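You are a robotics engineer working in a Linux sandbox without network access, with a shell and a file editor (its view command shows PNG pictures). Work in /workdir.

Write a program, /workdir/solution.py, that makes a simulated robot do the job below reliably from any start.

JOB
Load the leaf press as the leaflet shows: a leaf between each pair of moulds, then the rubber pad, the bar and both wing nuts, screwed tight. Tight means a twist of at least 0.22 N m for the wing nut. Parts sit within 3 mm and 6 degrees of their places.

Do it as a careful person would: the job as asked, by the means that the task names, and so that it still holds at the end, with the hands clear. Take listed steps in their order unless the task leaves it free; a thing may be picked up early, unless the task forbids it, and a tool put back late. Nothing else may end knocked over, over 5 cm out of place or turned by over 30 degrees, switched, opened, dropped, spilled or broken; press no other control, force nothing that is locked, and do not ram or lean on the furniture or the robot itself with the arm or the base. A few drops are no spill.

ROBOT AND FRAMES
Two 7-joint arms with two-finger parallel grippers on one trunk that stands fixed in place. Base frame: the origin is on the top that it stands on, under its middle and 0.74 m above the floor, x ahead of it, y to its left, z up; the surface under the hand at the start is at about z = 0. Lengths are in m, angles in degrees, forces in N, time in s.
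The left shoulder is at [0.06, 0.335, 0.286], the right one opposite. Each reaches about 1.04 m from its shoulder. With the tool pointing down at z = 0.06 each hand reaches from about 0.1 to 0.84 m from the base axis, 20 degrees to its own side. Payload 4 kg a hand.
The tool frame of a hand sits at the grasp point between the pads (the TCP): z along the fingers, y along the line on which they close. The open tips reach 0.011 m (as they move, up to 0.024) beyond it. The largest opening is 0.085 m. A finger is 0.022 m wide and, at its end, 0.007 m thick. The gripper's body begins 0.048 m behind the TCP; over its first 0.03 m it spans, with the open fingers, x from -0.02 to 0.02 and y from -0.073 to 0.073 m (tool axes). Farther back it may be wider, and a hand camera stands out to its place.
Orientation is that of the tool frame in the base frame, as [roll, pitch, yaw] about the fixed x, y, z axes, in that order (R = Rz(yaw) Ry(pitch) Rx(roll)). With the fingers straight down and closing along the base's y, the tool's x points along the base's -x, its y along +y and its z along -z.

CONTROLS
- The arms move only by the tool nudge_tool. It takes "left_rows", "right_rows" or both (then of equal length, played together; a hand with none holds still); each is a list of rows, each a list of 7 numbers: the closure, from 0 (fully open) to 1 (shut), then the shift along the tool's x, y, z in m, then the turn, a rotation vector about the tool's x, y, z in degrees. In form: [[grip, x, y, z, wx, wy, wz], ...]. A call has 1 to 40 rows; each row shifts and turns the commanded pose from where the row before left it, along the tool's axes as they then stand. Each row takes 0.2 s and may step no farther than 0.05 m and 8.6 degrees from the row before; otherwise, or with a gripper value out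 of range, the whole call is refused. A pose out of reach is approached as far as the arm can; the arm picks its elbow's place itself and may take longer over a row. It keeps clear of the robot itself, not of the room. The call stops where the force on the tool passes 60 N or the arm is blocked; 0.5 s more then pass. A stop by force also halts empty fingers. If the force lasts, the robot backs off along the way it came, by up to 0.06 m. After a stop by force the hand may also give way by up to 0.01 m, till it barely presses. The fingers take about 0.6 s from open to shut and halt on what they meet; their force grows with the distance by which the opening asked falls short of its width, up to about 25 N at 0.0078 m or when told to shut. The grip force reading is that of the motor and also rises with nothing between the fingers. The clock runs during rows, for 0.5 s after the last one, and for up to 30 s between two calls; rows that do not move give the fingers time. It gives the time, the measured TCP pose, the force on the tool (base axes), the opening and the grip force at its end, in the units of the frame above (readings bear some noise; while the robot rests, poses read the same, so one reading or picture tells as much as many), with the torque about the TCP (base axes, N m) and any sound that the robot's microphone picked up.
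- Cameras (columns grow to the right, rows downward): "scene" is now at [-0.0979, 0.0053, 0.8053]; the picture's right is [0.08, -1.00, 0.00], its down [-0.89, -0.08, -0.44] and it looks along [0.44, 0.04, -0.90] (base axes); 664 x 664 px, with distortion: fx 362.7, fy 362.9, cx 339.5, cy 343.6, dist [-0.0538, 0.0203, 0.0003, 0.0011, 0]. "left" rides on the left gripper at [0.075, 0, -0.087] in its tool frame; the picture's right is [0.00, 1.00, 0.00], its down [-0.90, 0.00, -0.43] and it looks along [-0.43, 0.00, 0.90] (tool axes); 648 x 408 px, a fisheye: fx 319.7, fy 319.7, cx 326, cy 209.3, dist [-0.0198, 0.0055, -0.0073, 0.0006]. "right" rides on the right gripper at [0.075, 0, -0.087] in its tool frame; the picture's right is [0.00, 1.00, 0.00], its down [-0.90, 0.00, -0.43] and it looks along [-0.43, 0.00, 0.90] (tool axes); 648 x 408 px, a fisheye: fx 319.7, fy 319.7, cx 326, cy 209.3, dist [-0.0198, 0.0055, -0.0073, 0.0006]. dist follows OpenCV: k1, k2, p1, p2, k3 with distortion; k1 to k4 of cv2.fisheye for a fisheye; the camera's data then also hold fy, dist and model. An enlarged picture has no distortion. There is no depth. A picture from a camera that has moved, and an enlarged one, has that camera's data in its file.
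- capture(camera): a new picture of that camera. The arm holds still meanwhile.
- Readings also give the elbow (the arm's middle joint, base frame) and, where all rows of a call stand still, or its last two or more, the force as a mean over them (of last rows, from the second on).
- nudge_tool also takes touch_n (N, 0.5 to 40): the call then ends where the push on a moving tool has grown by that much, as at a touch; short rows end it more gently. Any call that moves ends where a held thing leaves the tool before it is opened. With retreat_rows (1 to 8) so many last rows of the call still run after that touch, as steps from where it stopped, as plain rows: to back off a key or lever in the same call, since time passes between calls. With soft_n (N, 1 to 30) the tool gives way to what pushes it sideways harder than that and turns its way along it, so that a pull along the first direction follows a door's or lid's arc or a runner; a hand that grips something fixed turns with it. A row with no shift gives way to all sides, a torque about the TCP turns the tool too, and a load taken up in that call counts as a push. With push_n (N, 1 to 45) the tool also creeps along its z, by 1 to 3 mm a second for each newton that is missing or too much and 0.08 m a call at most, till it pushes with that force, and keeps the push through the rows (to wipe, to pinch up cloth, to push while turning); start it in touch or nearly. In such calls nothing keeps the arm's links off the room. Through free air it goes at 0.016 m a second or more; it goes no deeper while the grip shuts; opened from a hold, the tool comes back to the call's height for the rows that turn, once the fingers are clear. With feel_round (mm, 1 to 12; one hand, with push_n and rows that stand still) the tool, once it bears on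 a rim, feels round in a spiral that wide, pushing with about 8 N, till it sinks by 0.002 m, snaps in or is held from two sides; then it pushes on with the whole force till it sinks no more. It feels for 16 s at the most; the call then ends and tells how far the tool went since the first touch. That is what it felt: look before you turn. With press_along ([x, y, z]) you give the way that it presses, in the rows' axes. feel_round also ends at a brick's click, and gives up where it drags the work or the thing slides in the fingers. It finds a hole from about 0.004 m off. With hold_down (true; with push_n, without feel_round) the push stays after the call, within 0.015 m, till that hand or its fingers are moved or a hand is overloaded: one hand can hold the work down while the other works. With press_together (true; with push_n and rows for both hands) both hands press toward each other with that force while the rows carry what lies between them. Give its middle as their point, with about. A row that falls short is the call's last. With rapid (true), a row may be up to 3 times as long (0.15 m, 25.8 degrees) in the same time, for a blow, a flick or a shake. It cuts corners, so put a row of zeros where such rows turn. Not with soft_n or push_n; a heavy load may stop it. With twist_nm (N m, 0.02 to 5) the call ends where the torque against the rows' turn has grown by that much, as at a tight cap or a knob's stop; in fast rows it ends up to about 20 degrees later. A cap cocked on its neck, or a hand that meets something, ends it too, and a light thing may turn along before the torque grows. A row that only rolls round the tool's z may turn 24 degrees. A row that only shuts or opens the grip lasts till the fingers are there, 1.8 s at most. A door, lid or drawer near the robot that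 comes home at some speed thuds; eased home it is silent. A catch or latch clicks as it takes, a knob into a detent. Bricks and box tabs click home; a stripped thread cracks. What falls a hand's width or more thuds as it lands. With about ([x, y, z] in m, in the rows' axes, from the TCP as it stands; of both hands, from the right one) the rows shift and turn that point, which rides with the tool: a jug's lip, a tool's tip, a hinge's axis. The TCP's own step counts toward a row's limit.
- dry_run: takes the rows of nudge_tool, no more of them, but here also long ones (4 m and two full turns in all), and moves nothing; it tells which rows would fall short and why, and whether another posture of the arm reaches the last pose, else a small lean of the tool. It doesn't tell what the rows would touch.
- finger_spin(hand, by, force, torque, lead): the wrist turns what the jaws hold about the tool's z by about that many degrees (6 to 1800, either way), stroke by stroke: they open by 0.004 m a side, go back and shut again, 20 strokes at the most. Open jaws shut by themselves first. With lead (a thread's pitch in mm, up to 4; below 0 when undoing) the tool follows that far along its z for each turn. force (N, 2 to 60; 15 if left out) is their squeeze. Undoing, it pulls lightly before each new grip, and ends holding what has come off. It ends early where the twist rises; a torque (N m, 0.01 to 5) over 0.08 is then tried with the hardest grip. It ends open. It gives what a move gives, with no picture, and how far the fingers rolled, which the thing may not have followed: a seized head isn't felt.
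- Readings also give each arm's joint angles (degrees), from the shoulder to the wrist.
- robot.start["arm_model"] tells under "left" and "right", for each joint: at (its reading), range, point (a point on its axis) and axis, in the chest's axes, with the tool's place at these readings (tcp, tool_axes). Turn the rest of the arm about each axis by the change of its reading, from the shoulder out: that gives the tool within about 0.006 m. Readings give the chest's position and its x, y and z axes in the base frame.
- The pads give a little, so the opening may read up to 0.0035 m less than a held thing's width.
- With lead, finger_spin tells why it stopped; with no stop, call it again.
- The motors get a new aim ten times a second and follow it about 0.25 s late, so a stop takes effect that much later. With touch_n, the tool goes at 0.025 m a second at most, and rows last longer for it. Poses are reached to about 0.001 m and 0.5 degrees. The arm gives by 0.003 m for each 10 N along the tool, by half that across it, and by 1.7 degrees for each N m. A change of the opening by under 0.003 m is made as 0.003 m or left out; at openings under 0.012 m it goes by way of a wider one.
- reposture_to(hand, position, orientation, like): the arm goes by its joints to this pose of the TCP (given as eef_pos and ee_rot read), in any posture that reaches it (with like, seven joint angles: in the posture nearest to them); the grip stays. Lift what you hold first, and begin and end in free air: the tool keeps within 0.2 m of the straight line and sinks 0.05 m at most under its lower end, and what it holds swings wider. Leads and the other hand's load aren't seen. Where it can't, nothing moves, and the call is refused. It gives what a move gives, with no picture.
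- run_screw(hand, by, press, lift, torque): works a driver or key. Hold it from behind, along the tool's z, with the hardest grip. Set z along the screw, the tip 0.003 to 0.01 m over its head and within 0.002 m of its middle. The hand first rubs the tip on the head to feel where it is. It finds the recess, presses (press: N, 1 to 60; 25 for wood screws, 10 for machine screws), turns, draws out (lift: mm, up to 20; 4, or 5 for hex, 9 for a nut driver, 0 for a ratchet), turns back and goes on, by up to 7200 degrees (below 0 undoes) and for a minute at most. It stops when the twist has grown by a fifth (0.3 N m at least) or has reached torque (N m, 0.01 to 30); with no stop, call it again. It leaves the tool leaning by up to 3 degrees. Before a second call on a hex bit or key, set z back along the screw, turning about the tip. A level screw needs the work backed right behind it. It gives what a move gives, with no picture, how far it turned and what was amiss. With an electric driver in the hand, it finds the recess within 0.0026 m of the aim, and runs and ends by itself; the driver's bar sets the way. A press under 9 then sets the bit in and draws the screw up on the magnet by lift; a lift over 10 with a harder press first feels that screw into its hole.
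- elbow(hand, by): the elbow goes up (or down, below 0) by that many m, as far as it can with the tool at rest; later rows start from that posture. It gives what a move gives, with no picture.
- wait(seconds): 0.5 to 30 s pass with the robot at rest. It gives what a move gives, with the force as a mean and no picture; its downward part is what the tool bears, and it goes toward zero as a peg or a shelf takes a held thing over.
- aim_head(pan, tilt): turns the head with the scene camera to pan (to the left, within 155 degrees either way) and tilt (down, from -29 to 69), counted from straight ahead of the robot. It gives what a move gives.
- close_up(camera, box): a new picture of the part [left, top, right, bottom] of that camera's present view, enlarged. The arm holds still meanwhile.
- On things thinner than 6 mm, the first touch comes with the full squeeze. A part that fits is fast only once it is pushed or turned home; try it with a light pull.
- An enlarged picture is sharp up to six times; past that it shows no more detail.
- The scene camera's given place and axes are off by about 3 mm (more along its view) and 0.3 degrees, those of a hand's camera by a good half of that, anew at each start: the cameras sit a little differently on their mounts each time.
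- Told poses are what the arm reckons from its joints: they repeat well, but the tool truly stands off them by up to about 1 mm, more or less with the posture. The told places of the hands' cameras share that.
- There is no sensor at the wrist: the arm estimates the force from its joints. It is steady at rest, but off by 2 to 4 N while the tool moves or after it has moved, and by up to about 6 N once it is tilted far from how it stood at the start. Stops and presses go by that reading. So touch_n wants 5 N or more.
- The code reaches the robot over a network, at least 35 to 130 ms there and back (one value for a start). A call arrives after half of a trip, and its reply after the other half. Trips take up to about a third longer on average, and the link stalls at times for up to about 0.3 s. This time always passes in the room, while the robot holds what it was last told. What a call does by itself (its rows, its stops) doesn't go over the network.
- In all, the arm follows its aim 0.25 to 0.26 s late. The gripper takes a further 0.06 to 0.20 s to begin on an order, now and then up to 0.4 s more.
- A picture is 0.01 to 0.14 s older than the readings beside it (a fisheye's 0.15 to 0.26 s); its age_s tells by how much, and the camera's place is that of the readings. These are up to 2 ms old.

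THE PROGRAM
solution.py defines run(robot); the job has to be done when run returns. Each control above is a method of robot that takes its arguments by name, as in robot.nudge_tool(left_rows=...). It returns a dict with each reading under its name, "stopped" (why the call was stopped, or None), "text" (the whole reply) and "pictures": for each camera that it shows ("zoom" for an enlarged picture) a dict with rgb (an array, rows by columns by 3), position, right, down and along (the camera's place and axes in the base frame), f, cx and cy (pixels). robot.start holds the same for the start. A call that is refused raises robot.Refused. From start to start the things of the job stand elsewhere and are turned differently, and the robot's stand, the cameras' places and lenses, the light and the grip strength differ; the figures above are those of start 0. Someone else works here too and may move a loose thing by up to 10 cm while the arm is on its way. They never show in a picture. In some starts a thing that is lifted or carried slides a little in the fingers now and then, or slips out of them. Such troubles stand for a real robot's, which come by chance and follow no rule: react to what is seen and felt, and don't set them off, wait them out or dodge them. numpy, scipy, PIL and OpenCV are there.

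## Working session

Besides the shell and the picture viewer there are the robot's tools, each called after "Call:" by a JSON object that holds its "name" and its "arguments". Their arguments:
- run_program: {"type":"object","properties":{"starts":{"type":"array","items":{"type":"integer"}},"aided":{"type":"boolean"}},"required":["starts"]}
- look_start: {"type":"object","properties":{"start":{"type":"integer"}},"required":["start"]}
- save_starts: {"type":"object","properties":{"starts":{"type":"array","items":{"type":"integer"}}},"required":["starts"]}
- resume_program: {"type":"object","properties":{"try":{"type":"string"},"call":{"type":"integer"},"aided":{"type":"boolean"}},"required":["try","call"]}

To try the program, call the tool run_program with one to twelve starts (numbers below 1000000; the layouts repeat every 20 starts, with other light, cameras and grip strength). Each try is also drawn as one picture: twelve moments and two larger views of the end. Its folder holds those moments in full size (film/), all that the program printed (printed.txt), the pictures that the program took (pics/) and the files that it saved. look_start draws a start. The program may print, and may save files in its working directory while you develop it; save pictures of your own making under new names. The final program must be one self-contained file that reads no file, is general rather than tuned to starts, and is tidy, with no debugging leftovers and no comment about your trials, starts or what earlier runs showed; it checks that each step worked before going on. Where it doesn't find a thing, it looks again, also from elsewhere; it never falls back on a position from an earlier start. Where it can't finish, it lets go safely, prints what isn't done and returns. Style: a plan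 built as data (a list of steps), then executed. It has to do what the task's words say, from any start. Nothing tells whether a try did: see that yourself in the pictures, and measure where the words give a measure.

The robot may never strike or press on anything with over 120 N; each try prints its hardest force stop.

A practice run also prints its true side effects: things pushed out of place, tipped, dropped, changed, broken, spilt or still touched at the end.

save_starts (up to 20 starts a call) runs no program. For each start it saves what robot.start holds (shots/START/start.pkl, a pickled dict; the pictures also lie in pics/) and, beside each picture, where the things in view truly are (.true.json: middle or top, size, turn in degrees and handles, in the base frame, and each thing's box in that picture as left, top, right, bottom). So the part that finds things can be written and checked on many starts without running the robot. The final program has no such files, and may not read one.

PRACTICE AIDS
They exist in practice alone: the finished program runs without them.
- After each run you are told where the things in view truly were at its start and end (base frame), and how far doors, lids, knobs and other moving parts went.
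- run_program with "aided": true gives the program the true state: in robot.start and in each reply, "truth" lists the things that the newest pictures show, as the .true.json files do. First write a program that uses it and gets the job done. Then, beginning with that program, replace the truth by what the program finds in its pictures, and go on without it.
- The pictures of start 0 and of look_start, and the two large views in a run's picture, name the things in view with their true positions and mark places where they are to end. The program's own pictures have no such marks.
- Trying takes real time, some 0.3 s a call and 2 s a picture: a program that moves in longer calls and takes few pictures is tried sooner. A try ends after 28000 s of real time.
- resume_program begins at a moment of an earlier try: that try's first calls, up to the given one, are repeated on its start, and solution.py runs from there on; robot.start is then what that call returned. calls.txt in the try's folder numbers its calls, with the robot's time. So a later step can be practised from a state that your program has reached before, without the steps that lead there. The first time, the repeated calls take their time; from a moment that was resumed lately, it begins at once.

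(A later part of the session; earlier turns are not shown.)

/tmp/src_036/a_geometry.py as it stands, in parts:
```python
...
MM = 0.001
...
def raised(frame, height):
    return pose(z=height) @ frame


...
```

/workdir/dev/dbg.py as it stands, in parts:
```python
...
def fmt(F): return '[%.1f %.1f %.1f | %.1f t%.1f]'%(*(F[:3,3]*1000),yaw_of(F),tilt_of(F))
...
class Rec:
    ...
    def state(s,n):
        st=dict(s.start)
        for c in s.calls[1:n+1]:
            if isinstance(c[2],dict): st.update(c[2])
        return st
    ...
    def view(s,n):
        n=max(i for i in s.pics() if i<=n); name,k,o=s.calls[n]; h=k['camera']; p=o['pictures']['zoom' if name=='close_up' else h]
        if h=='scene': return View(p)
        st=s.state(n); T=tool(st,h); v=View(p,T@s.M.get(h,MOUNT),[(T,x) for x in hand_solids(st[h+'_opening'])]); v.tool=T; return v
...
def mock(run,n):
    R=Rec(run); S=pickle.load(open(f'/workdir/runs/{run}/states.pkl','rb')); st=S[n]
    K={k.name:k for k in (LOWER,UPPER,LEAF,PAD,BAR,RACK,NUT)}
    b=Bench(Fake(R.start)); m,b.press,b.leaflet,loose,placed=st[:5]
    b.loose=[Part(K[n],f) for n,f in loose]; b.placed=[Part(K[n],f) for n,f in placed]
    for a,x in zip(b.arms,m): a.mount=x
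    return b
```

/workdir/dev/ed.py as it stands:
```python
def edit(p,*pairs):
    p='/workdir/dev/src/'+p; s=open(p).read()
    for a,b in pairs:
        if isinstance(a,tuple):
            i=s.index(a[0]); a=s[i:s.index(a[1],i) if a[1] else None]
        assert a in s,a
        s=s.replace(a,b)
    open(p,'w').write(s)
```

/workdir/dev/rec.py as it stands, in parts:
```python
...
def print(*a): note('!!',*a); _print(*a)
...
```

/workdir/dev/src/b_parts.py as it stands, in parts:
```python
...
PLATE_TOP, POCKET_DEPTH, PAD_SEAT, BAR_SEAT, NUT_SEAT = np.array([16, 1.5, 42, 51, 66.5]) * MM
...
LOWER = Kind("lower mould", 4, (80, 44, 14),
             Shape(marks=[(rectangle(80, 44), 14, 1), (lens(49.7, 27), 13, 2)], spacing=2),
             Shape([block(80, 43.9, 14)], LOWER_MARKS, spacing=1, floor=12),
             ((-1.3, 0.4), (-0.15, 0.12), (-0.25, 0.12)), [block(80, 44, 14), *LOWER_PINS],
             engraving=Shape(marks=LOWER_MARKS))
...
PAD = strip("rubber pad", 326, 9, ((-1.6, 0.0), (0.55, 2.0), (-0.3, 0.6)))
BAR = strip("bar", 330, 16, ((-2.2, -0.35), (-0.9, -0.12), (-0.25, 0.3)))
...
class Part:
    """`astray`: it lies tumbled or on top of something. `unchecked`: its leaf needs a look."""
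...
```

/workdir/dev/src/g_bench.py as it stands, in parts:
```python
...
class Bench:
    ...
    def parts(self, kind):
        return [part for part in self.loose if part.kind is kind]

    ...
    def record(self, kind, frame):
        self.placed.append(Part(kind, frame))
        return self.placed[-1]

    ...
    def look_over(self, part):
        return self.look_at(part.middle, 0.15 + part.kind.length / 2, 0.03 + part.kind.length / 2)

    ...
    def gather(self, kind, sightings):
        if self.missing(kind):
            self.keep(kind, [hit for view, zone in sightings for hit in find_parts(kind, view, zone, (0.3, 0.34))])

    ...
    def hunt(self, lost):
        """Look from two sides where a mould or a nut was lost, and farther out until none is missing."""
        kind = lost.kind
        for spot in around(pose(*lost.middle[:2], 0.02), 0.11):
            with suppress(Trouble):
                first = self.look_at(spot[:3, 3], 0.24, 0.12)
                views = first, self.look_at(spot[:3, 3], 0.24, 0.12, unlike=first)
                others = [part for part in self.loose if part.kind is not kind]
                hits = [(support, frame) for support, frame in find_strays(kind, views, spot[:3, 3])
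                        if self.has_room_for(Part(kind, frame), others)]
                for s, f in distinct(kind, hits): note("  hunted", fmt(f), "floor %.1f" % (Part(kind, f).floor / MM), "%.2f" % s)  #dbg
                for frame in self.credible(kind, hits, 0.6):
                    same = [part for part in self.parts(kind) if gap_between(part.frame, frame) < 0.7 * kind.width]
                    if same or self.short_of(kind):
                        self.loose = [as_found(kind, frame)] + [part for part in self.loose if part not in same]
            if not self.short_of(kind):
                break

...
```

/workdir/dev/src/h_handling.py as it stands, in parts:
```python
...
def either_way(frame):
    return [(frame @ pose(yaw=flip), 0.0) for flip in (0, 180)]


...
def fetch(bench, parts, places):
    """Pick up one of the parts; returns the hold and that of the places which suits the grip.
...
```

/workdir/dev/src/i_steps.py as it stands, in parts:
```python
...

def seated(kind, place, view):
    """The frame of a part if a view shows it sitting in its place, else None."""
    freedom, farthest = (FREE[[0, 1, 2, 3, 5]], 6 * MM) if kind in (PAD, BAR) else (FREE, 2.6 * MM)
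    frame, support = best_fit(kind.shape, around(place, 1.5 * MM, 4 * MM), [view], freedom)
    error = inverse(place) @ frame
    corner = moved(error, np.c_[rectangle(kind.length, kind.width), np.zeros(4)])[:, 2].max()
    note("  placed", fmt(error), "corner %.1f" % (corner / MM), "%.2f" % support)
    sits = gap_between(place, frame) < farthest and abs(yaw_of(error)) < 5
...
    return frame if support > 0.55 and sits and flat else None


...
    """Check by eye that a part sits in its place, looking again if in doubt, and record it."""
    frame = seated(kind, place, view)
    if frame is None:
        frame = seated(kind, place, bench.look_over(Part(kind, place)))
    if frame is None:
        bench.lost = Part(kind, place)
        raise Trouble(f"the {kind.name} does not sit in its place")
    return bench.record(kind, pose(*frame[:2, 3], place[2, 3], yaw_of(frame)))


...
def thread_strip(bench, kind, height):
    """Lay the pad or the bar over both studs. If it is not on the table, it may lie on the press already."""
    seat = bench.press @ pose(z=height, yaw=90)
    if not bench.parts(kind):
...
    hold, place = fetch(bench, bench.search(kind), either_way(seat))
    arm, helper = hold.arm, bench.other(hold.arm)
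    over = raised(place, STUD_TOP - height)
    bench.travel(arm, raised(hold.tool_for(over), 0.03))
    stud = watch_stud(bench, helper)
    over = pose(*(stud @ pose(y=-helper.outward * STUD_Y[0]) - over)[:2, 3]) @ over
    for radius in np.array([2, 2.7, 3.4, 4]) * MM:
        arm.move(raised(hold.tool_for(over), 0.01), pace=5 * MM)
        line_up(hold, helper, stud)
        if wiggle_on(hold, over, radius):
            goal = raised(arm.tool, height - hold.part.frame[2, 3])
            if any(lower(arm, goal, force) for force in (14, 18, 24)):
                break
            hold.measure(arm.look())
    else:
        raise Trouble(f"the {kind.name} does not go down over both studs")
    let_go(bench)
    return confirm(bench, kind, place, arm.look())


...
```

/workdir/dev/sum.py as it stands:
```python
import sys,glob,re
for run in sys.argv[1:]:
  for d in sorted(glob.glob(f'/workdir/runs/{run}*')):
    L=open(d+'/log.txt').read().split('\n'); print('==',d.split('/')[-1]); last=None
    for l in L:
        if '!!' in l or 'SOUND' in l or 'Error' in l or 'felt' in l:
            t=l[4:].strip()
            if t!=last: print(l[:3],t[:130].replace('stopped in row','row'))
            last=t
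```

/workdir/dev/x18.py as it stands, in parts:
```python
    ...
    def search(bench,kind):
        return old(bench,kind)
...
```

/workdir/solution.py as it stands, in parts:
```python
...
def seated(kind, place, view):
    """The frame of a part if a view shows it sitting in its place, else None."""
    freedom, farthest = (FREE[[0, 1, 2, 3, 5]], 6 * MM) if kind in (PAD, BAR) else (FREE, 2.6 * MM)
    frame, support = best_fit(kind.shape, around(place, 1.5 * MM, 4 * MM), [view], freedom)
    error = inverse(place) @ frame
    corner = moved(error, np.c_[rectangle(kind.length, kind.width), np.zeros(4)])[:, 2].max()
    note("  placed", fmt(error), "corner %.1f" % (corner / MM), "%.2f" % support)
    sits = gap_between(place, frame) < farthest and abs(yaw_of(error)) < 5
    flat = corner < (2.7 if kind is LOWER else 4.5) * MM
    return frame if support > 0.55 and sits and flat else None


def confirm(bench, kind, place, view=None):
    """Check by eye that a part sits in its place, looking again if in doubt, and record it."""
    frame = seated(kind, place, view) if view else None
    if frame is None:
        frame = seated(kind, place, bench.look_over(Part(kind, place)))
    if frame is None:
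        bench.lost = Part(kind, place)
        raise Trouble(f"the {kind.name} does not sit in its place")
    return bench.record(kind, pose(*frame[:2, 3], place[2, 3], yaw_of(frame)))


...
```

```bash
cd /workdir && cat > /tmp/e.py <<'E'
exec(open('/workdir/dev/ed.py').read())
edit('i_steps.py',
(('''        with suppress(Trouble):
            return confirm(bench, kind, seat)''','    hold, place = fetch(bench, bench.search(kind), either_way(seat))'),
'''        view = bench.look_over(Part(kind, seat))
        bench.gather(kind, [(view, raised(bench.press, height))])
        if bench.parts(kind) and seated(kind, seat, view) is not None:
            bench.loose.remove(bench.parts(kind)[0])
            return bench.record(kind, seat)
'''),
('def confirm(bench, kind, place, view=None):','def confirm(bench, kind, place, view):'),
('seated(kind, place, view) if view else None','seated(kind, place, view)'),
('flat = corner < (2.7 if kind is LOWER else 4.5) * MM','flat = -4 * MM < corner < (2.7 if kind is LOWER else 4.5) * MM'))
E
python /tmp/e.py && cat > /tmp/a.py <<'E'
exec(open('/workdir/dev/dbg.py').read())
R0=Rec('036_start60'); R=Rec('040_start60'); R.M=R0.M; R.start=R0.state(374)
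b=mock('036_start60',317); b.loose=[p for p in b.loose if p.kind not in (PAD,BAR)]
v=R.view(5)
for kind,h in ((PAD,PAD_SEAT),(BAR,BAR_SEAT)):
    b.gather(kind,[(v,raised(b.press,h))]); print(kind.name,[fmt(p.frame) for p in b.parts(kind)])
E
python /tmp/a.py && dev/build.sh dev/rec.py && cp -r dev/src /tmp/src_041
```

```text
rubber pad ['[299.9 18.5 42.0 | 105.4 t0.0]']
bar ['[460.6 -43.7 51.0 | 91.9 t0.0]']
2045 solution.py
```

Call:
{"name": "run_program", "arguments": {"starts": [61,62,63,64,65,66,67,68,69,70]}}

```text
start 61: the program ran to its end; ended at 1298 s after 780 calls; force stops 0; side effects: none; picture: runs/041_start61/film.png
truly, at the start (base frame, m): lower mould middle [0.274, 0.178, 0.011], turned -80.0 degrees; leaf blank middle [0.468, 0.285, 0.019], turned -86.0 degrees; upper mould middle [0.179, -0.3, 0.006], turned -100.0 degrees; lower mould middle [0.252, 0.315, 0.011], turned 19.0 degrees; leaf blank middle [0.472, 0.229, 0.019], turned -86.0 degrees; upper mould middle [0.216, -0.423, 0.006], turned 79.0 degrees; lower mould middle [0.38, 0.164, 0.011], turned -93.0 degrees; leaf blank middle [0.477, 0.174, 0.019], turned -86.0 degrees; upper mould middle [0.321, -0.309, 0.006], turned -85.0 degrees; lower mould middle [0.374, 0.244, 0.011], turned -93.0 degrees; leaf blank middle [0.481, 0.118, 0.019], turned -86.0 degrees; upper mould middle [0.39, -0.417, 0.006], turned -104.0 degrees; rubber pad middle [0.212, -0.052, 0.005], turned -85.0 degrees; press bar middle [0.452, -0.11, 0.008], turned -97.0 degrees; wing nut middle [0.421, -0.341, 0.012], turned -37.0 degrees; wing nut middle [0.551, -0.357, 0.012], turned 36.0 degrees
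truly, at the end (base frame, m): lower mould middle [0.337, -0.043, 0.027], turned -90.0 degrees; upper mould middle [0.338, -0.109, 0.036], turned -90.0 degrees; lower mould middle [0.338, -0.109, 0.027], turned 90.0 degrees; upper mould middle [0.337, -0.043, 0.036], turned -89.0 degrees; lower mould middle [0.338, -0.175, 0.027], turned 90.0 degrees; upper mould middle [0.338, -0.174, 0.036], turned 90.0 degrees; lower mould middle [0.338, 0.023, 0.027], turned 90.0 degrees; upper mould middle [0.337, 0.023, 0.036], turned -90.0 degrees; rubber pad middle [0.337, -0.076, 0.046], turned 90.0 degrees; press bar middle [0.338, -0.076, 0.059], turned -90.0 degrees; wing nut middle [0.338, -0.224, 0.078], turned -89.0 degrees; wing nut middle [0.338, 0.072, 0.078], turned 76.0 degrees; green stock box middle [0.648, 0.374, 0.029], turned -88.0 degrees; leaf rest middle [0.474, 0.201, 0.009], turned -86.0 degrees; leaflet middle [0.632, -0.094, 0.133], turned -89.0 degrees
put on the bar: the fingers met something on the way to the bar
The press is loaded and both wing nuts are tight.

start 62: the program ran to its end; ended at 1506 s after 872 calls; force stops 0; side effects: none; picture: runs/041_start62/film.png
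truly, at the start (base frame, m): lower mould middle [0.218, 0.324, 0.011], turned -87.0 degrees; leaf blank middle [0.433, 0.418, 0.019], turned -90.0 degrees; upper mould middle [0.118, -0.159, 0.006], turned -27.0 degrees; lower mould middle [0.186, 0.432, 0.011], turned -92.0 degrees; leaf blank middle [0.433, 0.362, 0.019], turned -90.0 degrees; upper mould middle [0.225, -0.191, 0.006], turned -51.0 degrees; lower mould middle [0.33, 0.332, 0.011], turned -104.0 degrees; leaf blank middle [0.433, 0.306, 0.019], turned -90.0 degrees; upper mould middle [0.331, -0.186, 0.006], turned -86.0 degrees; lower mould middle [0.34, 0.427, 0.011], turned -71.0 degrees; leaf blank middle [0.433, 0.25, 0.019], turned -90.0 degrees; upper mould middle [0.263, -0.29, 0.006], turned -71.0 degrees; rubber pad middle [0.16, 0.121, 0.005], turned -77.0 degrees; press bar middle [0.397, 0.036, 0.008], turned -96.0 degrees; wing nut middle [0.47, -0.218, 0.012], turned 12.0 degrees; wing nut middle [0.345, -0.299, 0.01], turned 94.0 degrees
truly, at the end (base frame, m): lower mould middle [0.289, 0.108, 0.027], turned -90.0 degrees; upper mould middle [0.288, 0.041, 0.036], turned 90.0 degrees; lower mould middle [0.289, 0.041, 0.027], turned -90.0 degrees; upper mould middle [0.288, -0.026, 0.036], turned -89.0 degrees; lower mould middle [0.288, -0.025, 0.027], turned 90.0 degrees; upper mould middle [0.288, 0.173, 0.036], turned 90.0 degrees; lower mould middle [0.288, 0.173, 0.027], turned 90.0 degrees; upper mould middle [0.289, 0.108, 0.036], turned -91.0 degrees; rubber pad middle [0.288, 0.074, 0.046], turned -90.0 degrees; press bar middle [0.287, 0.075, 0.059], turned -90.0 degrees; wing nut middle [0.288, 0.222, 0.078], turned 79.0 degrees; wing nut middle [0.288, -0.074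, 0.078], turned 180.0 degrees; leaf rest middle [0.433, 0.334, 0.009], turned -90.0 degrees; green stock box middle [0.598, 0.524, 0.029], turned -88.0 degrees; leaflet middle [0.584, 0.066, 0.133], turned -90.0 degrees; brown stock box middle [0.612, -0.7, 0.029], turned -91.0 degrees
put on the right wing nut: the right hand was stopped on its way
The press is loaded and both wing nuts are tight.

start 63: the program ran to its end; ended at 1543 s after 927 calls; force stops 0; side effects: none; picture: runs/041_start63/film.png
truly, at the start (base frame, m): lower mould middle [0.259, 0.136, 0.011], turned -91.0 degrees; leaf blank middle [0.462, 0.228, 0.019], turned -85.0 degrees; upper mould middle [0.224, -0.321, 0.006], turned -81.0 degrees; lower mould middle [0.144, 0.195, 0.011], turned -117.0 degrees; leaf blank middle [0.467, 0.173, 0.019], turned -85.0 degrees; upper mould middle [0.225, -0.406, 0.006], turned 1.0 degrees; lower mould middle [0.361, 0.158, 0.011], turned -99.0 degrees; leaf blank middle [0.471, 0.117, 0.019], turned -85.0 degrees; upper mould middle [0.325, -0.323, 0.006], turned -92.0 degrees; lower mould middle [0.272, 0.293, 0.011], turned -98.0 degrees; leaf blank middle [0.476, 0.061, 0.019], turned -85.0 degrees; upper mould middle [0.328, -0.449, 0.006], turned -110.0 degrees; rubber pad middle [0.186, -0.074, 0.005], turned -103.0 degrees; press bar middle [0.474, -0.15, 0.008], turned -91.0 degrees; wing nut middle [0.419, -0.374, 0.012], turned -46.0 degrees; wing nut middle [0.42, -0.476, 0.01], turned 2.0 degrees
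truly, at the end (base frame, m): lower mould middle [0.338, -0.176, 0.027], turned -90.0 degrees; upper mould middle [0.338, -0.11, 0.036], turned -90.0 degrees; lower mould middle [0.338, -0.11, 0.027], turned 90.0 degrees; upper mould middle [0.338, -0.042, 0.036], turned -90.0 degrees; lower mould middle [0.338, 0.023, 0.027], turned 90.0 degrees; upper mould middle [0.338, -0.176, 0.036], turned -90.0 degrees; lower mould middle [0.338, -0.042, 0.027], turned -90.0 degrees; upper mould middle [0.338, 0.023, 0.036], turned -90.0 degrees; rubber pad middle [0.337, -0.077, 0.046], turned -90.0 degrees; press bar middle [0.338, -0.077, 0.059], turned -90.0 degrees; wing nut middle [0.338, 0.072, 0.078], turned 79.0 degrees; wing nut middle [0.338, -0.224, 0.078], turned 0.0 degrees; green stock box middle [0.648, 0.374, 0.029], turned -88.0 degrees; leaf rest middle [0.469, 0.145, 0.009], turned -85.0 degrees
put on upper mould 3: the upper mould is not held as it should be
put on the left wing nut: the right hand was stopped on its way
The press is loaded and both wing nuts are tight.

start 64: the program ran to its end; ended at 1297 s after 842 calls; force stops 0; side effects: none; picture: runs/041_start64/film.png
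truly, at the start (base frame, m): lower mould middle [0.182, 0.134, 0.011], turned -93.0 degrees; leaf blank middle [0.473, 0.269, 0.019], turned -87.0 degrees; upper mould middle [0.164, -0.287, 0.006], turned -105.0 degrees; lower mould middle [0.239, 0.218, 0.011], turned -72.0 degrees; leaf blank middle [0.476, 0.213, 0.019], turned -87.0 degrees; upper mould middle [0.269, -0.435, 0.006], turned 115.0 degrees; lower mould middle [0.382, 0.171, 0.011], turned -83.0 degrees; leaf blank middle [0.478, 0.157, 0.019], turned -87.0 degrees; upper mould middle [0.344, -0.323, 0.006], turned -88.0 degrees; lower mould middle [0.336, 0.306, 0.011], turned -115.0 degrees; leaf blank middle [0.481, 0.101, 0.019], turned -87.0 degrees; upper mould middle [0.381, -0.417, 0.006], turned -77.0 degrees; rubber pad middle [0.181, -0.079, 0.005], turned -110.0 degrees; press bar middle [0.476, -0.135, 0.008], turned -98.0 degrees; wing nut middle [0.485, -0.342, 0.012], turned -10.0 degrees; wing nut middle [0.567, -0.365, 0.012], turned -2.0 degrees
truly, at the end (base frame, m): lower mould middle [0.338, -0.043, 0.027], turned 90.0 degrees; upper mould middle [0.338, -0.109, 0.036], turned -90.0 degrees; lower mould middle [0.338, -0.109, 0.027], turned 90.0 degrees; upper mould middle [0.338, -0.043, 0.036], turned 91.0 degrees; lower mould middle [0.337, 0.023, 0.027], turned -90.0 degrees; upper mould middle [0.338, -0.176, 0.036], turned -90.0 degrees; lower mould middle [0.338, -0.176, 0.027], turned 90.0 degrees; upper mould middle [0.338, 0.023, 0.036], turned 90.0 degrees; rubber pad middle [0.337, -0.077, 0.046], turned 90.0 degrees; press bar middle [0.338, -0.076, 0.059], turned -90.0 degrees; wing nut middle [0.338, 0.072, 0.078], turned -109.0 degrees; wing nut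 middle [0.338, -0.224, 0.078], turned -90.0 degrees; green stock box middle [0.648, 0.374, 0.029], turned -88.0 degrees; leaf rest middle [0.477, 0.185, 0.009], turned -87.0 degrees
put on the right wing nut: the right hand was stopped on its way
The press is loaded and both wing nuts are tight.

start 65: the program ran to its end; ended at 1378 s after 834 calls; force stops 0; side effects: none; picture: runs/041_start65/film.png
truly, at the start (base frame, m): lower mould middle [0.171, 0.259, 0.011], turned 120.0 degrees; leaf blank middle [0.452, 0.408, 0.019], turned -87.0 degrees; upper mould middle [0.18, -0.222, 0.006], turned -60.0 degrees; lower mould middle [0.247, 0.358, 0.011], turned -68.0 degrees; leaf blank middle [0.454, 0.352, 0.019], turned -87.0 degrees; upper mould middle [0.185, -0.316, 0.006], turned -114.0 degrees; lower mould middle [0.357, 0.253, 0.011], turned -117.0 degrees; leaf blank middle [0.457, 0.296, 0.019], turned -87.0 degrees; upper mould middle [0.315, -0.206, 0.006], turned -93.0 degrees; lower mould middle [0.358, 0.37, 0.011], turned -87.0 degrees; leaf blank middle [0.459, 0.24, 0.019], turned -87.0 degrees; upper mould middle [0.382, -0.308, 0.006], turned -75.0 degrees; rubber pad middle [0.187, 0.001, 0.005], turned -92.0 degrees; press bar middle [0.454, -0.012, 0.008], turned -102.0 degrees; wing nut middle [0.397, -0.223, 0.012], turned -36.0 degrees; wing nut middle [0.531, -0.362, 0.01], turned 104.0 degrees
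truly, at the end (base frame, m): lower mould middle [0.339, -0.01, 0.027], turned -90.0 degrees; upper mould middle [0.339, 0.057, 0.036], turned 90.0 degrees; lower mould middle [0.338, 0.057, 0.027], turned -90.0 degrees; upper mould middle [0.339, -0.01, 0.036], turned 90.0 degrees; lower mould middle [0.338, -0.075, 0.027], turned -90.0 degrees; upper mould middle [0.339, -0.075, 0.036], turned -90.0 degrees; lower mould middle [0.338, 0.123, 0.027], turned -91.0 degrees; upper mould middle [0.338, 0.123, 0.036], turned 89.0 degrees; rubber pad middle [0.338, 0.023, 0.046], turned 90.0 degrees; press bar middle [0.338, 0.025, 0.059], turned -90.0 degrees; wing nut middle [0.338, 0.172, 0.078], turned 76.0 degrees; wing nut middle [0.338, -0.124, 0.078], turned 0.0 degrees; leaf rest middle [0.455, 0.324, 0.009], turned -87.0 degrees; green stock box middle [0.648, 0.474, 0.029], turned -88.0 degrees; leaflet middle [0.635, -0.073, 0.133], turned -91.0 degrees
seat lower mould 1: the lower mould is no longer where it was
put on upper mould 1: the upper mould is not held as it should be
The press is loaded and both wing nuts are tight.

start 66: the program ran to its end; ended at 1224 s after 768 calls; force stops 0; side effects: none; picture: runs/041_start66/film.png
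truly, at the start (base frame, m): lower mould middle [0.265, 0.158, 0.011], turned -85.0 degrees; leaf blank middle [0.492, 0.296, 0.019], turned -88.0 degrees; upper mould middle [0.181, -0.313, 0.006], turned -90.0 degrees; lower mould middle [0.153, 0.208, 0.011], turned -116.0 degrees; leaf blank middle [0.495, 0.24, 0.019], turned -88.0 degrees; upper mould middle [0.175, -0.42, 0.006], turned -8.0 degrees; lower mould middle [0.367, 0.168, 0.011], turned -42.0 degrees; leaf blank middle [0.497, 0.184, 0.019], turned -88.0 degrees; upper mould middle [0.373, -0.333, 0.006], turned -89.0 degrees; lower mould middle [0.333, 0.264, 0.011], turned -105.0 degrees; leaf blank middle [0.5, 0.128, 0.019], turned -88.0 degrees; upper mould middle [0.391, -0.44, 0.006], turned -73.0 degrees; rubber pad middle [0.236, -0.048, 0.005], turned -85.0 degrees; press bar middle [0.451, -0.124, 0.008], turned -103.0 degrees; wing nut middle [0.59, -0.331, 0.012], turned -17.0 degrees; wing nut middle [0.507, -0.437, 0.012], turned -4.0 degrees
truly, at the end (base frame, m): lower mould middle [0.338, -0.176, 0.027], turned -90.0 degrees; leaf blank middle [0.338, -0.177, 0.029], turned -89.0 degrees; upper mould middle [0.337, -0.044, 0.036], turned -90.0 degrees; lower mould middle [0.337, -0.109, 0.027], turned 90.0 degrees; leaf blank middle [0.339, 0.024, 0.029], turned -90.0 degrees; upper mould middle [0.337, -0.11, 0.036], turned 90.0 degrees; lower mould middle [0.339, 0.023, 0.027], turned -90.0 degrees; leaf blank middle [0.337, -0.043, 0.029], turned 90.0 degrees; upper mould middle [0.338, -0.176, 0.036], turned -90.0 degrees; lower mould middle [0.337, -0.043, 0.027], turned -90.0 degrees; leaf blank middle [0.338, -0.11, 0.029], turned -90.0 degrees; upper mould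 middle [0.339, 0.023, 0.036], turned 90.0 degrees; rubber pad middle [0.338, -0.077, 0.046], turned 90.0 degrees; press bar middle [0.337, -0.076, 0.059], turned -90.0 degrees; wing nut middle [0.338, -0.224, 0.078], turned 0.0 degrees; wing nut middle [0.338, 0.072, 0.078], turned 72.0 degrees
The press is loaded and both wing nuts are tight.

start 67: the program ran to its end; ended at 1287 s after 744 calls; force stops 0; side effects: none; picture: runs/041_start67/film.png
truly, at the start (base frame, m): lower mould middle [0.28, 0.199, 0.011], turned -86.0 degrees; leaf blank middle [0.492, 0.302, 0.019], turned -95.0 degrees; upper mould middle [0.163, -0.278, 0.006], turned -100.0 degrees; lower mould middle [0.17, 0.188, 0.011], turned -87.0 degrees; leaf blank middle [0.488, 0.247, 0.019], turned -95.0 degrees; upper mould middle [0.252, -0.37, 0.006], turned -56.0 degrees; lower mould middle [0.378, 0.216, 0.011], turned -88.0 degrees; leaf blank middle [0.483, 0.191, 0.019], turned -95.0 degrees; upper mould middle [0.292, -0.282, 0.006], turned -85.0 degrees; lower mould middle [0.375, 0.369, 0.011], turned -165.0 degrees; leaf blank middle [0.478, 0.135, 0.019], turned -95.0 degrees; upper mould middle [0.392, -0.403, 0.006], turned -101.0 degrees; rubber pad middle [0.226, -0.048, 0.005], turned -91.0 degrees; press bar middle [0.49, -0.075, 0.008], turned -92.0 degrees; wing nut middle [0.503, -0.304, 0.01], turned -45.0 degrees; wing nut middle [0.386, -0.275, 0.012], turned -12.0 degrees
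truly, at the end (base frame, m): lower mould middle [0.338, 0.006, 0.027], turned -90.0 degrees; leaf blank middle [0.338, 0.006, 0.029], turned 90.0 degrees; upper mould middle [0.339, -0.058, 0.036], turned -90.0 degrees; lower mould middle [0.339, -0.058, 0.027], turned 90.0 degrees; leaf blank middle [0.338, 0.074, 0.029], turned 90.0 degrees; upper mould middle [0.338, -0.125, 0.036], turned 90.0 degrees; lower mould middle [0.338, -0.125, 0.027], turned -90.0 degrees; leaf blank middle [0.339, -0.127, 0.029], turned 91.0 degrees; upper mould middle [0.337, 0.006, 0.036], turned -90.0 degrees; lower mould middle [0.338, 0.074, 0.027], turned 90.0 degrees; leaf blank middle [0.339, -0.058, 0.029], turned -90.0 degrees; upper mould middle [0.338, 0.074, 0.036], turned -90.0 degrees; rubber pad middle [0.337, -0.027, 0.046], turned -90.0 degrees; press bar middle [0.338, -0.025, 0.059], turned 90.0 degrees; wing nut middle [0.338, -0.174, 0.078], turned 179.0 degrees; wing nut middle [0.338, 0.122, 0.078], turned 88.0 degrees
The press is loaded and both wing nuts are tight.

start 68: the program ran to its end; ended at 1346 s after 771 calls; force stops 0; side effects: none; picture: runs/041_start68/film.png
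truly, at the start (base frame, m): lower mould middle [0.226, 0.278, 0.011], turned -81.0 degrees; leaf blank middle [0.432, 0.361, 0.019], turned -89.0 degrees; upper mould middle [0.176, -0.196, 0.006], turned -108.0 degrees; lower mould middle [0.163, 0.395, 0.011], turned -116.0 degrees; leaf blank middle [0.433, 0.305, 0.019], turned -89.0 degrees; upper mould middle [0.208, -0.345, 0.006], turned -101.0 degrees; lower mould middle [0.342, 0.288, 0.011], turned -93.0 degrees; leaf blank middle [0.434, 0.249, 0.019], turned -89.0 degrees; upper mould middle [0.322, -0.218, 0.006], turned 145.0 degrees; lower mould middle [0.284, 0.377, 0.011], turned -58.0 degrees; leaf blank middle [0.435, 0.193, 0.019], turned -89.0 degrees; upper mould middle [0.34, -0.323, 0.006], turned -102.0 degrees; rubber pad middle [0.185, 0.041, 0.005], turned -91.0 degrees; press bar middle [0.41, -0.016, 0.008], turned -92.0 degrees; wing nut middle [0.501, -0.258, 0.012], turned -47.0 degrees; wing nut middle [0.464, -0.347, 0.012], turned 31.0 degrees
truly, at the end (base frame, m): lower mould middle [0.289, 0.057, 0.027], turned -90.0 degrees; upper mould middle [0.289, 0.057, 0.036], turned 90.0 degrees; lower mould middle [0.289, -0.01, 0.027], turned -90.0 degrees; upper mould middle [0.288, -0.01, 0.036], turned -90.0 degrees; lower mould middle [0.288, 0.123, 0.027], turned -90.0 degrees; upper mould middle [0.288, 0.123, 0.036], turned -91.0 degrees; lower mould middle [0.289, -0.075, 0.027], turned 90.0 degrees; upper mould middle [0.289, -0.076, 0.036], turned -90.0 degrees; rubber pad middle [0.287, 0.024, 0.046], turned 90.0 degrees; press bar middle [0.288, 0.023, 0.059], turned 90.0 degrees; wing nut middle [0.288, 0.172, 0.078], turned -105.0 degrees; wing nut middle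 [0.288, -0.124, 0.078], turned 0.0 degrees; leaf rest middle [0.433, 0.277, 0.009], turned -89.0 degrees; green stock box middle [0.598, 0.474, 0.029], turned -88.0 degrees; leaflet middle [0.589, 0.022, 0.133], turned -90.0 degrees
The press is loaded and both wing nuts are tight.

start 69: the program ran to its end; ended at 1495 s after 932 calls; force stops 0; side effects: none; picture: runs/041_start69/film.png
truly, at the start (base frame, m): lower mould middle [0.254, 0.264, 0.011], turned -82.0 degrees; leaf blank middle [0.483, 0.368, 0.019], turned -90.0 degrees; upper mould middle [0.151, -0.163, 0.006], turned -93.0 degrees; lower mould middle [0.265, 0.393, 0.011], turned -89.0 degrees; leaf blank middle [0.483, 0.312, 0.019], turned -90.0 degrees; upper mould middle [0.274, -0.272, 0.006], turned -152.0 degrees; lower mould middle [0.374, 0.266, 0.011], turned -105.0 degrees; leaf blank middle [0.483, 0.256, 0.019], turned -90.0 degrees; upper mould middle [0.39, -0.226, 0.006], turned -82.0 degrees; lower mould middle [0.383, 0.347, 0.011], turned -88.0 degrees; leaf blank middle [0.483, 0.2, 0.019], turned -90.0 degrees; upper mould middle [0.383, -0.3, 0.006], turned -105.0 degrees; rubber pad middle [0.189, 0.054, 0.005], turned -68.0 degrees; press bar middle [0.449, -0.016, 0.008], turned -91.0 degrees; wing nut middle [0.583, -0.212, 0.012], turned 9.0 degrees; wing nut middle [0.561, -0.328, 0.012], turned -20.0 degrees
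truly, at the end (base frame, m): lower mould middle [0.338, -0.008, 0.027], turned 90.0 degrees; upper mould middle [0.337, -0.008, 0.036], turned -90.0 degrees; lower mould middle [0.338, 0.056, 0.027], turned 90.0 degrees; upper mould middle [0.338, 0.056, 0.036], turned 90.0 degrees; lower mould middle [0.337, 0.124, 0.027], turned 90.0 degrees; upper mould middle [0.337, 0.124, 0.036], turned 90.0 degrees; lower mould middle [0.339, -0.075, 0.027], turned -90.0 degrees; upper mould middle [0.339, -0.076, 0.036], turned 90.0 degrees; rubber pad middle [0.337, 0.025, 0.046], turned 90.0 degrees; press bar middle [0.338, 0.024, 0.059], turned 90.0 degrees; wing nut middle [0.338, 0.172, 0.078], turned -98.0 degrees; wing nut middle [0.338, -0.124, 0.078], turned 0.0 degrees; leaf rest middle [0.483, 0.284, 0.009], turned -90.0 degrees; green stock box middle [0.648, 0.474, 0.029], turned -88.0 degrees; leaflet middle [0.627, 0.066, 0.133], turned -90.0 degrees
put on the bar: the fingers met something on the way to the bar
put on the bar: the right hand was stopped on its way
put on the left wing nut: the right hand was stopped on its way
The press is loaded and both wing nuts are tight.

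start 70: the program ran to its end; ended at 1515 s after 895 calls; force stops 0; side effects: none; picture: runs/041_start70/film.png
truly, at the start (base frame, m): lower mould middle [0.256, 0.266, 0.011], turned -41.0 degrees; leaf blank middle [0.478, 0.403, 0.019], turned -97.0 degrees; upper mould middle [0.276, -0.211, 0.006], turned -118.0 degrees; lower mould middle [0.17, 0.364, 0.011], turned -89.0 degrees; leaf blank middle [0.471, 0.347, 0.019], turned -97.0 degrees; upper mould middle [0.263, -0.345, 0.006], turned -115.0 degrees; lower mould middle [0.359, 0.258, 0.011], turned -87.0 degrees; leaf blank middle [0.464, 0.292, 0.019], turned -97.0 degrees; upper mould middle [0.38, -0.226, 0.006], turned -86.0 degrees; lower mould middle [0.346, 0.369, 0.011], turned -77.0 degrees; leaf blank middle [0.456, 0.236, 0.019], turned -97.0 degrees; upper mould middle [0.347, -0.357, 0.006], turned 1.0 degrees; rubber pad middle [0.186, 0.024, 0.005], turned -71.0 degrees; press bar middle [0.46, -0.02, 0.008], turned -81.0 degrees; wing nut middle [0.46, -0.247, 0.01], turned -57.0 degrees; wing nut middle [0.541, -0.303, 0.012], turned 3.0 degrees
truly, at the end (base frame, m): lower mould middle [0.337, 0.057, 0.027], turned -90.0 degrees; upper mould middle [0.338, 0.057, 0.036], turned 91.0 degrees; lower mould middle [0.338, -0.01, 0.027], turned 90.0 degrees; upper mould middle [0.339, -0.01, 0.036], turned -90.0 degrees; lower mould middle [0.338, 0.124, 0.027], turned -90.0 degrees; upper mould middle [0.337, 0.124, 0.036], turned 90.0 degrees; lower mould middle [0.339, -0.074, 0.027], turned -90.0 degrees; upper mould middle [0.339, -0.074, 0.036], turned -90.0 degrees; rubber pad middle [0.338, 0.025, 0.046], turned -90.0 degrees; press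 bar middle [0.337, 0.023, 0.059], turned 90.0 degrees; wing nut middle [0.338, -0.124, 0.078], turned 0.0 degrees; wing nut middle [0.338, 0.172, 0.078], turned 82.0 degrees; leaf rest middle [0.467, 0.32, 0.009], turned -97.0 degrees; green stock box middle [0.648, 0.474, 0.029], turned -88.0 degrees; leaflet middle [0.633, 0.0, 0.133], turned -89.0 degrees
seat lower mould 2: the lower mould is not held as it should be
put on the right wing nut: the wing nut is no longer where it was
The press is loaded and both wing nuts are tight.
```

```bash
cd /workdir && python dev/sum.py 041 | grep -v felt | cut -c1-150; for s in 61 69; do echo == $s; awk '/put on the bar/{f=1} /put on the left wing/{f=0} f' runs/041_start$s/log.txt | grep -v "speck\|rack\|wing nut" | cut -c1-150; done
```

```text
== 041_start61
360 !! put on the bar: the fingers met something on the way to the bar
780 !! The press is loaded and both wing nuts are tight.
== 041_start62
517 !! put on the right wing nut: the right hand was stopped on its way
872 !! The press is loaded and both wing nuts are tight.
== 041_start63
284 !! put on upper mould 3: the upper mould is not held as it should be
441 SOUND heard: thud
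441 !! put on the left wing nut: the right hand was stopped on its way
927 !! The press is loaded and both wing nuts are tight.
== 041_start64
527 SOUND heard: thud
527 !! put on the right wing nut: the right hand was stopped on its way
842 !! The press is loaded and both wing nuts are tight.
== 041_start65
 26 !! seat lower mould 1: the lower mould is no longer where it was
243 !! put on upper mould 1: the upper mould is not held as it should be
834 !! The press is loaded and both wing nuts are tight.
== 041_start66
768 !! The press is loaded and both wing nuts are tight.
== 041_start67
744 !! The press is loaded and both wing nuts are tight.
== 041_start68
771 !! The press is loaded and both wing nuts are tight.
== 041_start69
414 !! put on the bar: the fingers met something on the way to the bar
449 !! put on the bar: the right hand was stopped on its way
522 SOUND heard: thud
522 !! put on the left wing nut: the right hand was stopped on its way
932 !! The press is loaded and both wing nuts are tight.
== 041_start70
 63 !! seat lower mould 2: the lower mould is not held as it should be
581 !! put on the right wing nut: the wing nut is no longer where it was
895 !! The press is loaded and both wing nuts are tight.
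== 61
350 put on the bar
350   right grip 40 lean 0 cost 0.8 [454.2 -114.8 0.0 | 82.4 t0.0]
355   sighted [2.3 2.5 0.0 | -0.0 t0.0] 0.86
355   hole 0.4 0.95
360 !! put on the bar: the fingers met something on the way to the bar
379   bar [455.9 -152.8 0.0 | 82.5 t0.0]
379 put on the bar
379   right grip 40 lean 0 cost 0.8 [455.9 -152.8 0.0 | 82.5 t0.0]
382   sighted [1.9 2.3 0.0 | -0.1 t0.0] 0.82
382   hole 0.4 0.97
387   sighted [-0.0 0.3 0.0 | 0.0 t0.0] 0.77
395   stud [-0.   -0.24  0.  ] 0.77
398   in hand [0.1 -0.2 -0.7 | -0.2 t0.3] [-0.    0.34 -0.2 ] 0.87 [0.0 -0.2 -0.4 | -0.2 t0.0] 0.86
399   hole 3.2 0.99
406   wiggled False [ 0.41 -1.18 -6.71] [-1.4, 3.5, -6.0]
409   in hand [-3.0 -0.0 -0.1 | -0.2 t0.4] [-0.    0.38 -0.2 ] 0.89 [0.0 -0.0 0.2 | -0.2 t0.0] 0.87
409   ends [-11.27 -11.27] [-0.5, 0.8, -6.2]
410   lowered True [-0.3   0.2  11.73] [-0.6, 1.4, -5.5]
411   felt stopped in row 2 (right hand): it sank and bears again, or is held from two sides; the commanded pose is now the measured one [ 0.2   0.7  
415   placed [1.3 -1.1 0.0 | -0.3 t0.6] corner 1.7 0.93
== 69
400 put on the bar
400   right grip 40 lean 0 cost 0.8 [454.7 -9.7 0.0 | 89.2 t0.0]
407   sighted [2.1 4.3 0.0 | 0.0 t0.0] 0.79
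407   hole -9.6 0.95
414 !! put on the bar: the fingers met something on the way to the bar
433   bar [463.9 -90.6 0.0 | 89.5 t0.0]
433 put on the bar
433   right grip 40 lean 0 cost 0.8 [463.9 -90.6 0.0 | 89.5 t0.0]
436   sighted [3.5 4.1 0.0 | -0.0 t0.0] 0.81
436   hole -10.8 0.98
445   sighted [-0.0 0.6 0.0 | 0.0 t0.0] 0.92
449   stopped: stopped in row 4 (right hand): the held thing left the tool; the commanded pose is now the measured one
449 !! put on the bar: the right hand was stopped on its way
466   bar [468.5 -90.5 0.0 | 90.0 t0.0]
466 put on the bar
466   right grip 40 lean 0 cost 0.8 [468.5 -90.5 0.0 | 90.0 t0.0]
469   sighted [2.0 4.5 0.0 | -0.1 t0.0] 0.80
469   hole -9.6 0.96
478   sighted [-0.0 0.3 0.0 | 0.1 t0.0] 0.90
486   stud [-0.    0.67  0.  ] 0.84
489   in hand [0.0 -0.3 -0.3 | -0.0 t0.3] [-0.    0.27 -0.03] 0.92 [0.0 -0.3 -0.1 | -0.0 t0.0] 0.90
490   hole -0.8 0.99
492   wiggled False [ 0.9  -1.39 -5.99] [-3.6, 0.2, -4.7]
495   in hand [0.2 -0.0 -0.2 | -0.0 t0.3] [-0.    0.26 -0.01] 0.94 [0.0 -0.0 0.0 | -0.0 t0.0] 0.95
495   ends [-11.58 -12.1 ] [-1.9, -2.4, -4.8]
496   lowered False [ 0.4  -0.2  -0.24] [-3.4, -2.2, 5.3]
500   placed [0.0 -0.1 -0.4 | 0.0 t0.0] corner -0.4 0.97
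```

```bash
cd /workdir && ls && ls dev dev/src && wc -l dev/src/* && cat dev/build.sh
```

```text
__pycache__
dev
pics
runs
shots
solution.py
start0
dev:
build.sh
calls.py
cam0.py
dbg.py
e1.py
e2.py
e3.py
ed.py
lib0.py
mont.py
press.pkl
rec.py
resume.py
src
stats.py
sum.py
t_scene.py
v.py
x1.py
x10.py
x11.py
x12.py
x13.py
x14.py
x15.py
x16.py
x17.py
x18.py
x2.py
x3.py
x4.py
x5.py
x6.py
x7.py
x8.py
x9.py
xlib.py

dev/src:
a_geometry.py
b_parts.py
c_vision.py
d_find.py
e_arm.py
f_planner.py
g_bench.py
h_handling.py
i_steps.py
j_plan.py
  163 dev/src/a_geometry.py
  192 dev/src/b_parts.py
  201 dev/src/c_vision.py
  155 dev/src/d_find.py
  205 dev/src/e_arm.py
  167 dev/src/f_planner.py
  224 dev/src/g_bench.py
  284 dev/src/h_handling.py
  341 dev/src/i_steps.py
   64 dev/src/j_plan.py
 1996 total
#!/bin/bash
# usage: dev/build.sh [extra.py ...]   (no extras: final build, with the debug lines stripped)
cd /workdir
python3 - "$@" <<'P'
import glob,sys,re
parts=[open(f).read().strip('\n') for f in sorted(glob.glob('dev/src/*.py'))+sys.argv[1:]]
text='\n\n\n'.join(parts)+'\n'
if len(sys.argv)==1:
    text=''.join(l for l in text.splitlines(True) if not (l.strip().startswith('note(') or l.rstrip().endswith('#dbg')))
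open('solution.py','w').write(text)
P
python3 -m py_compile solution.py && wc -l solution.py
```

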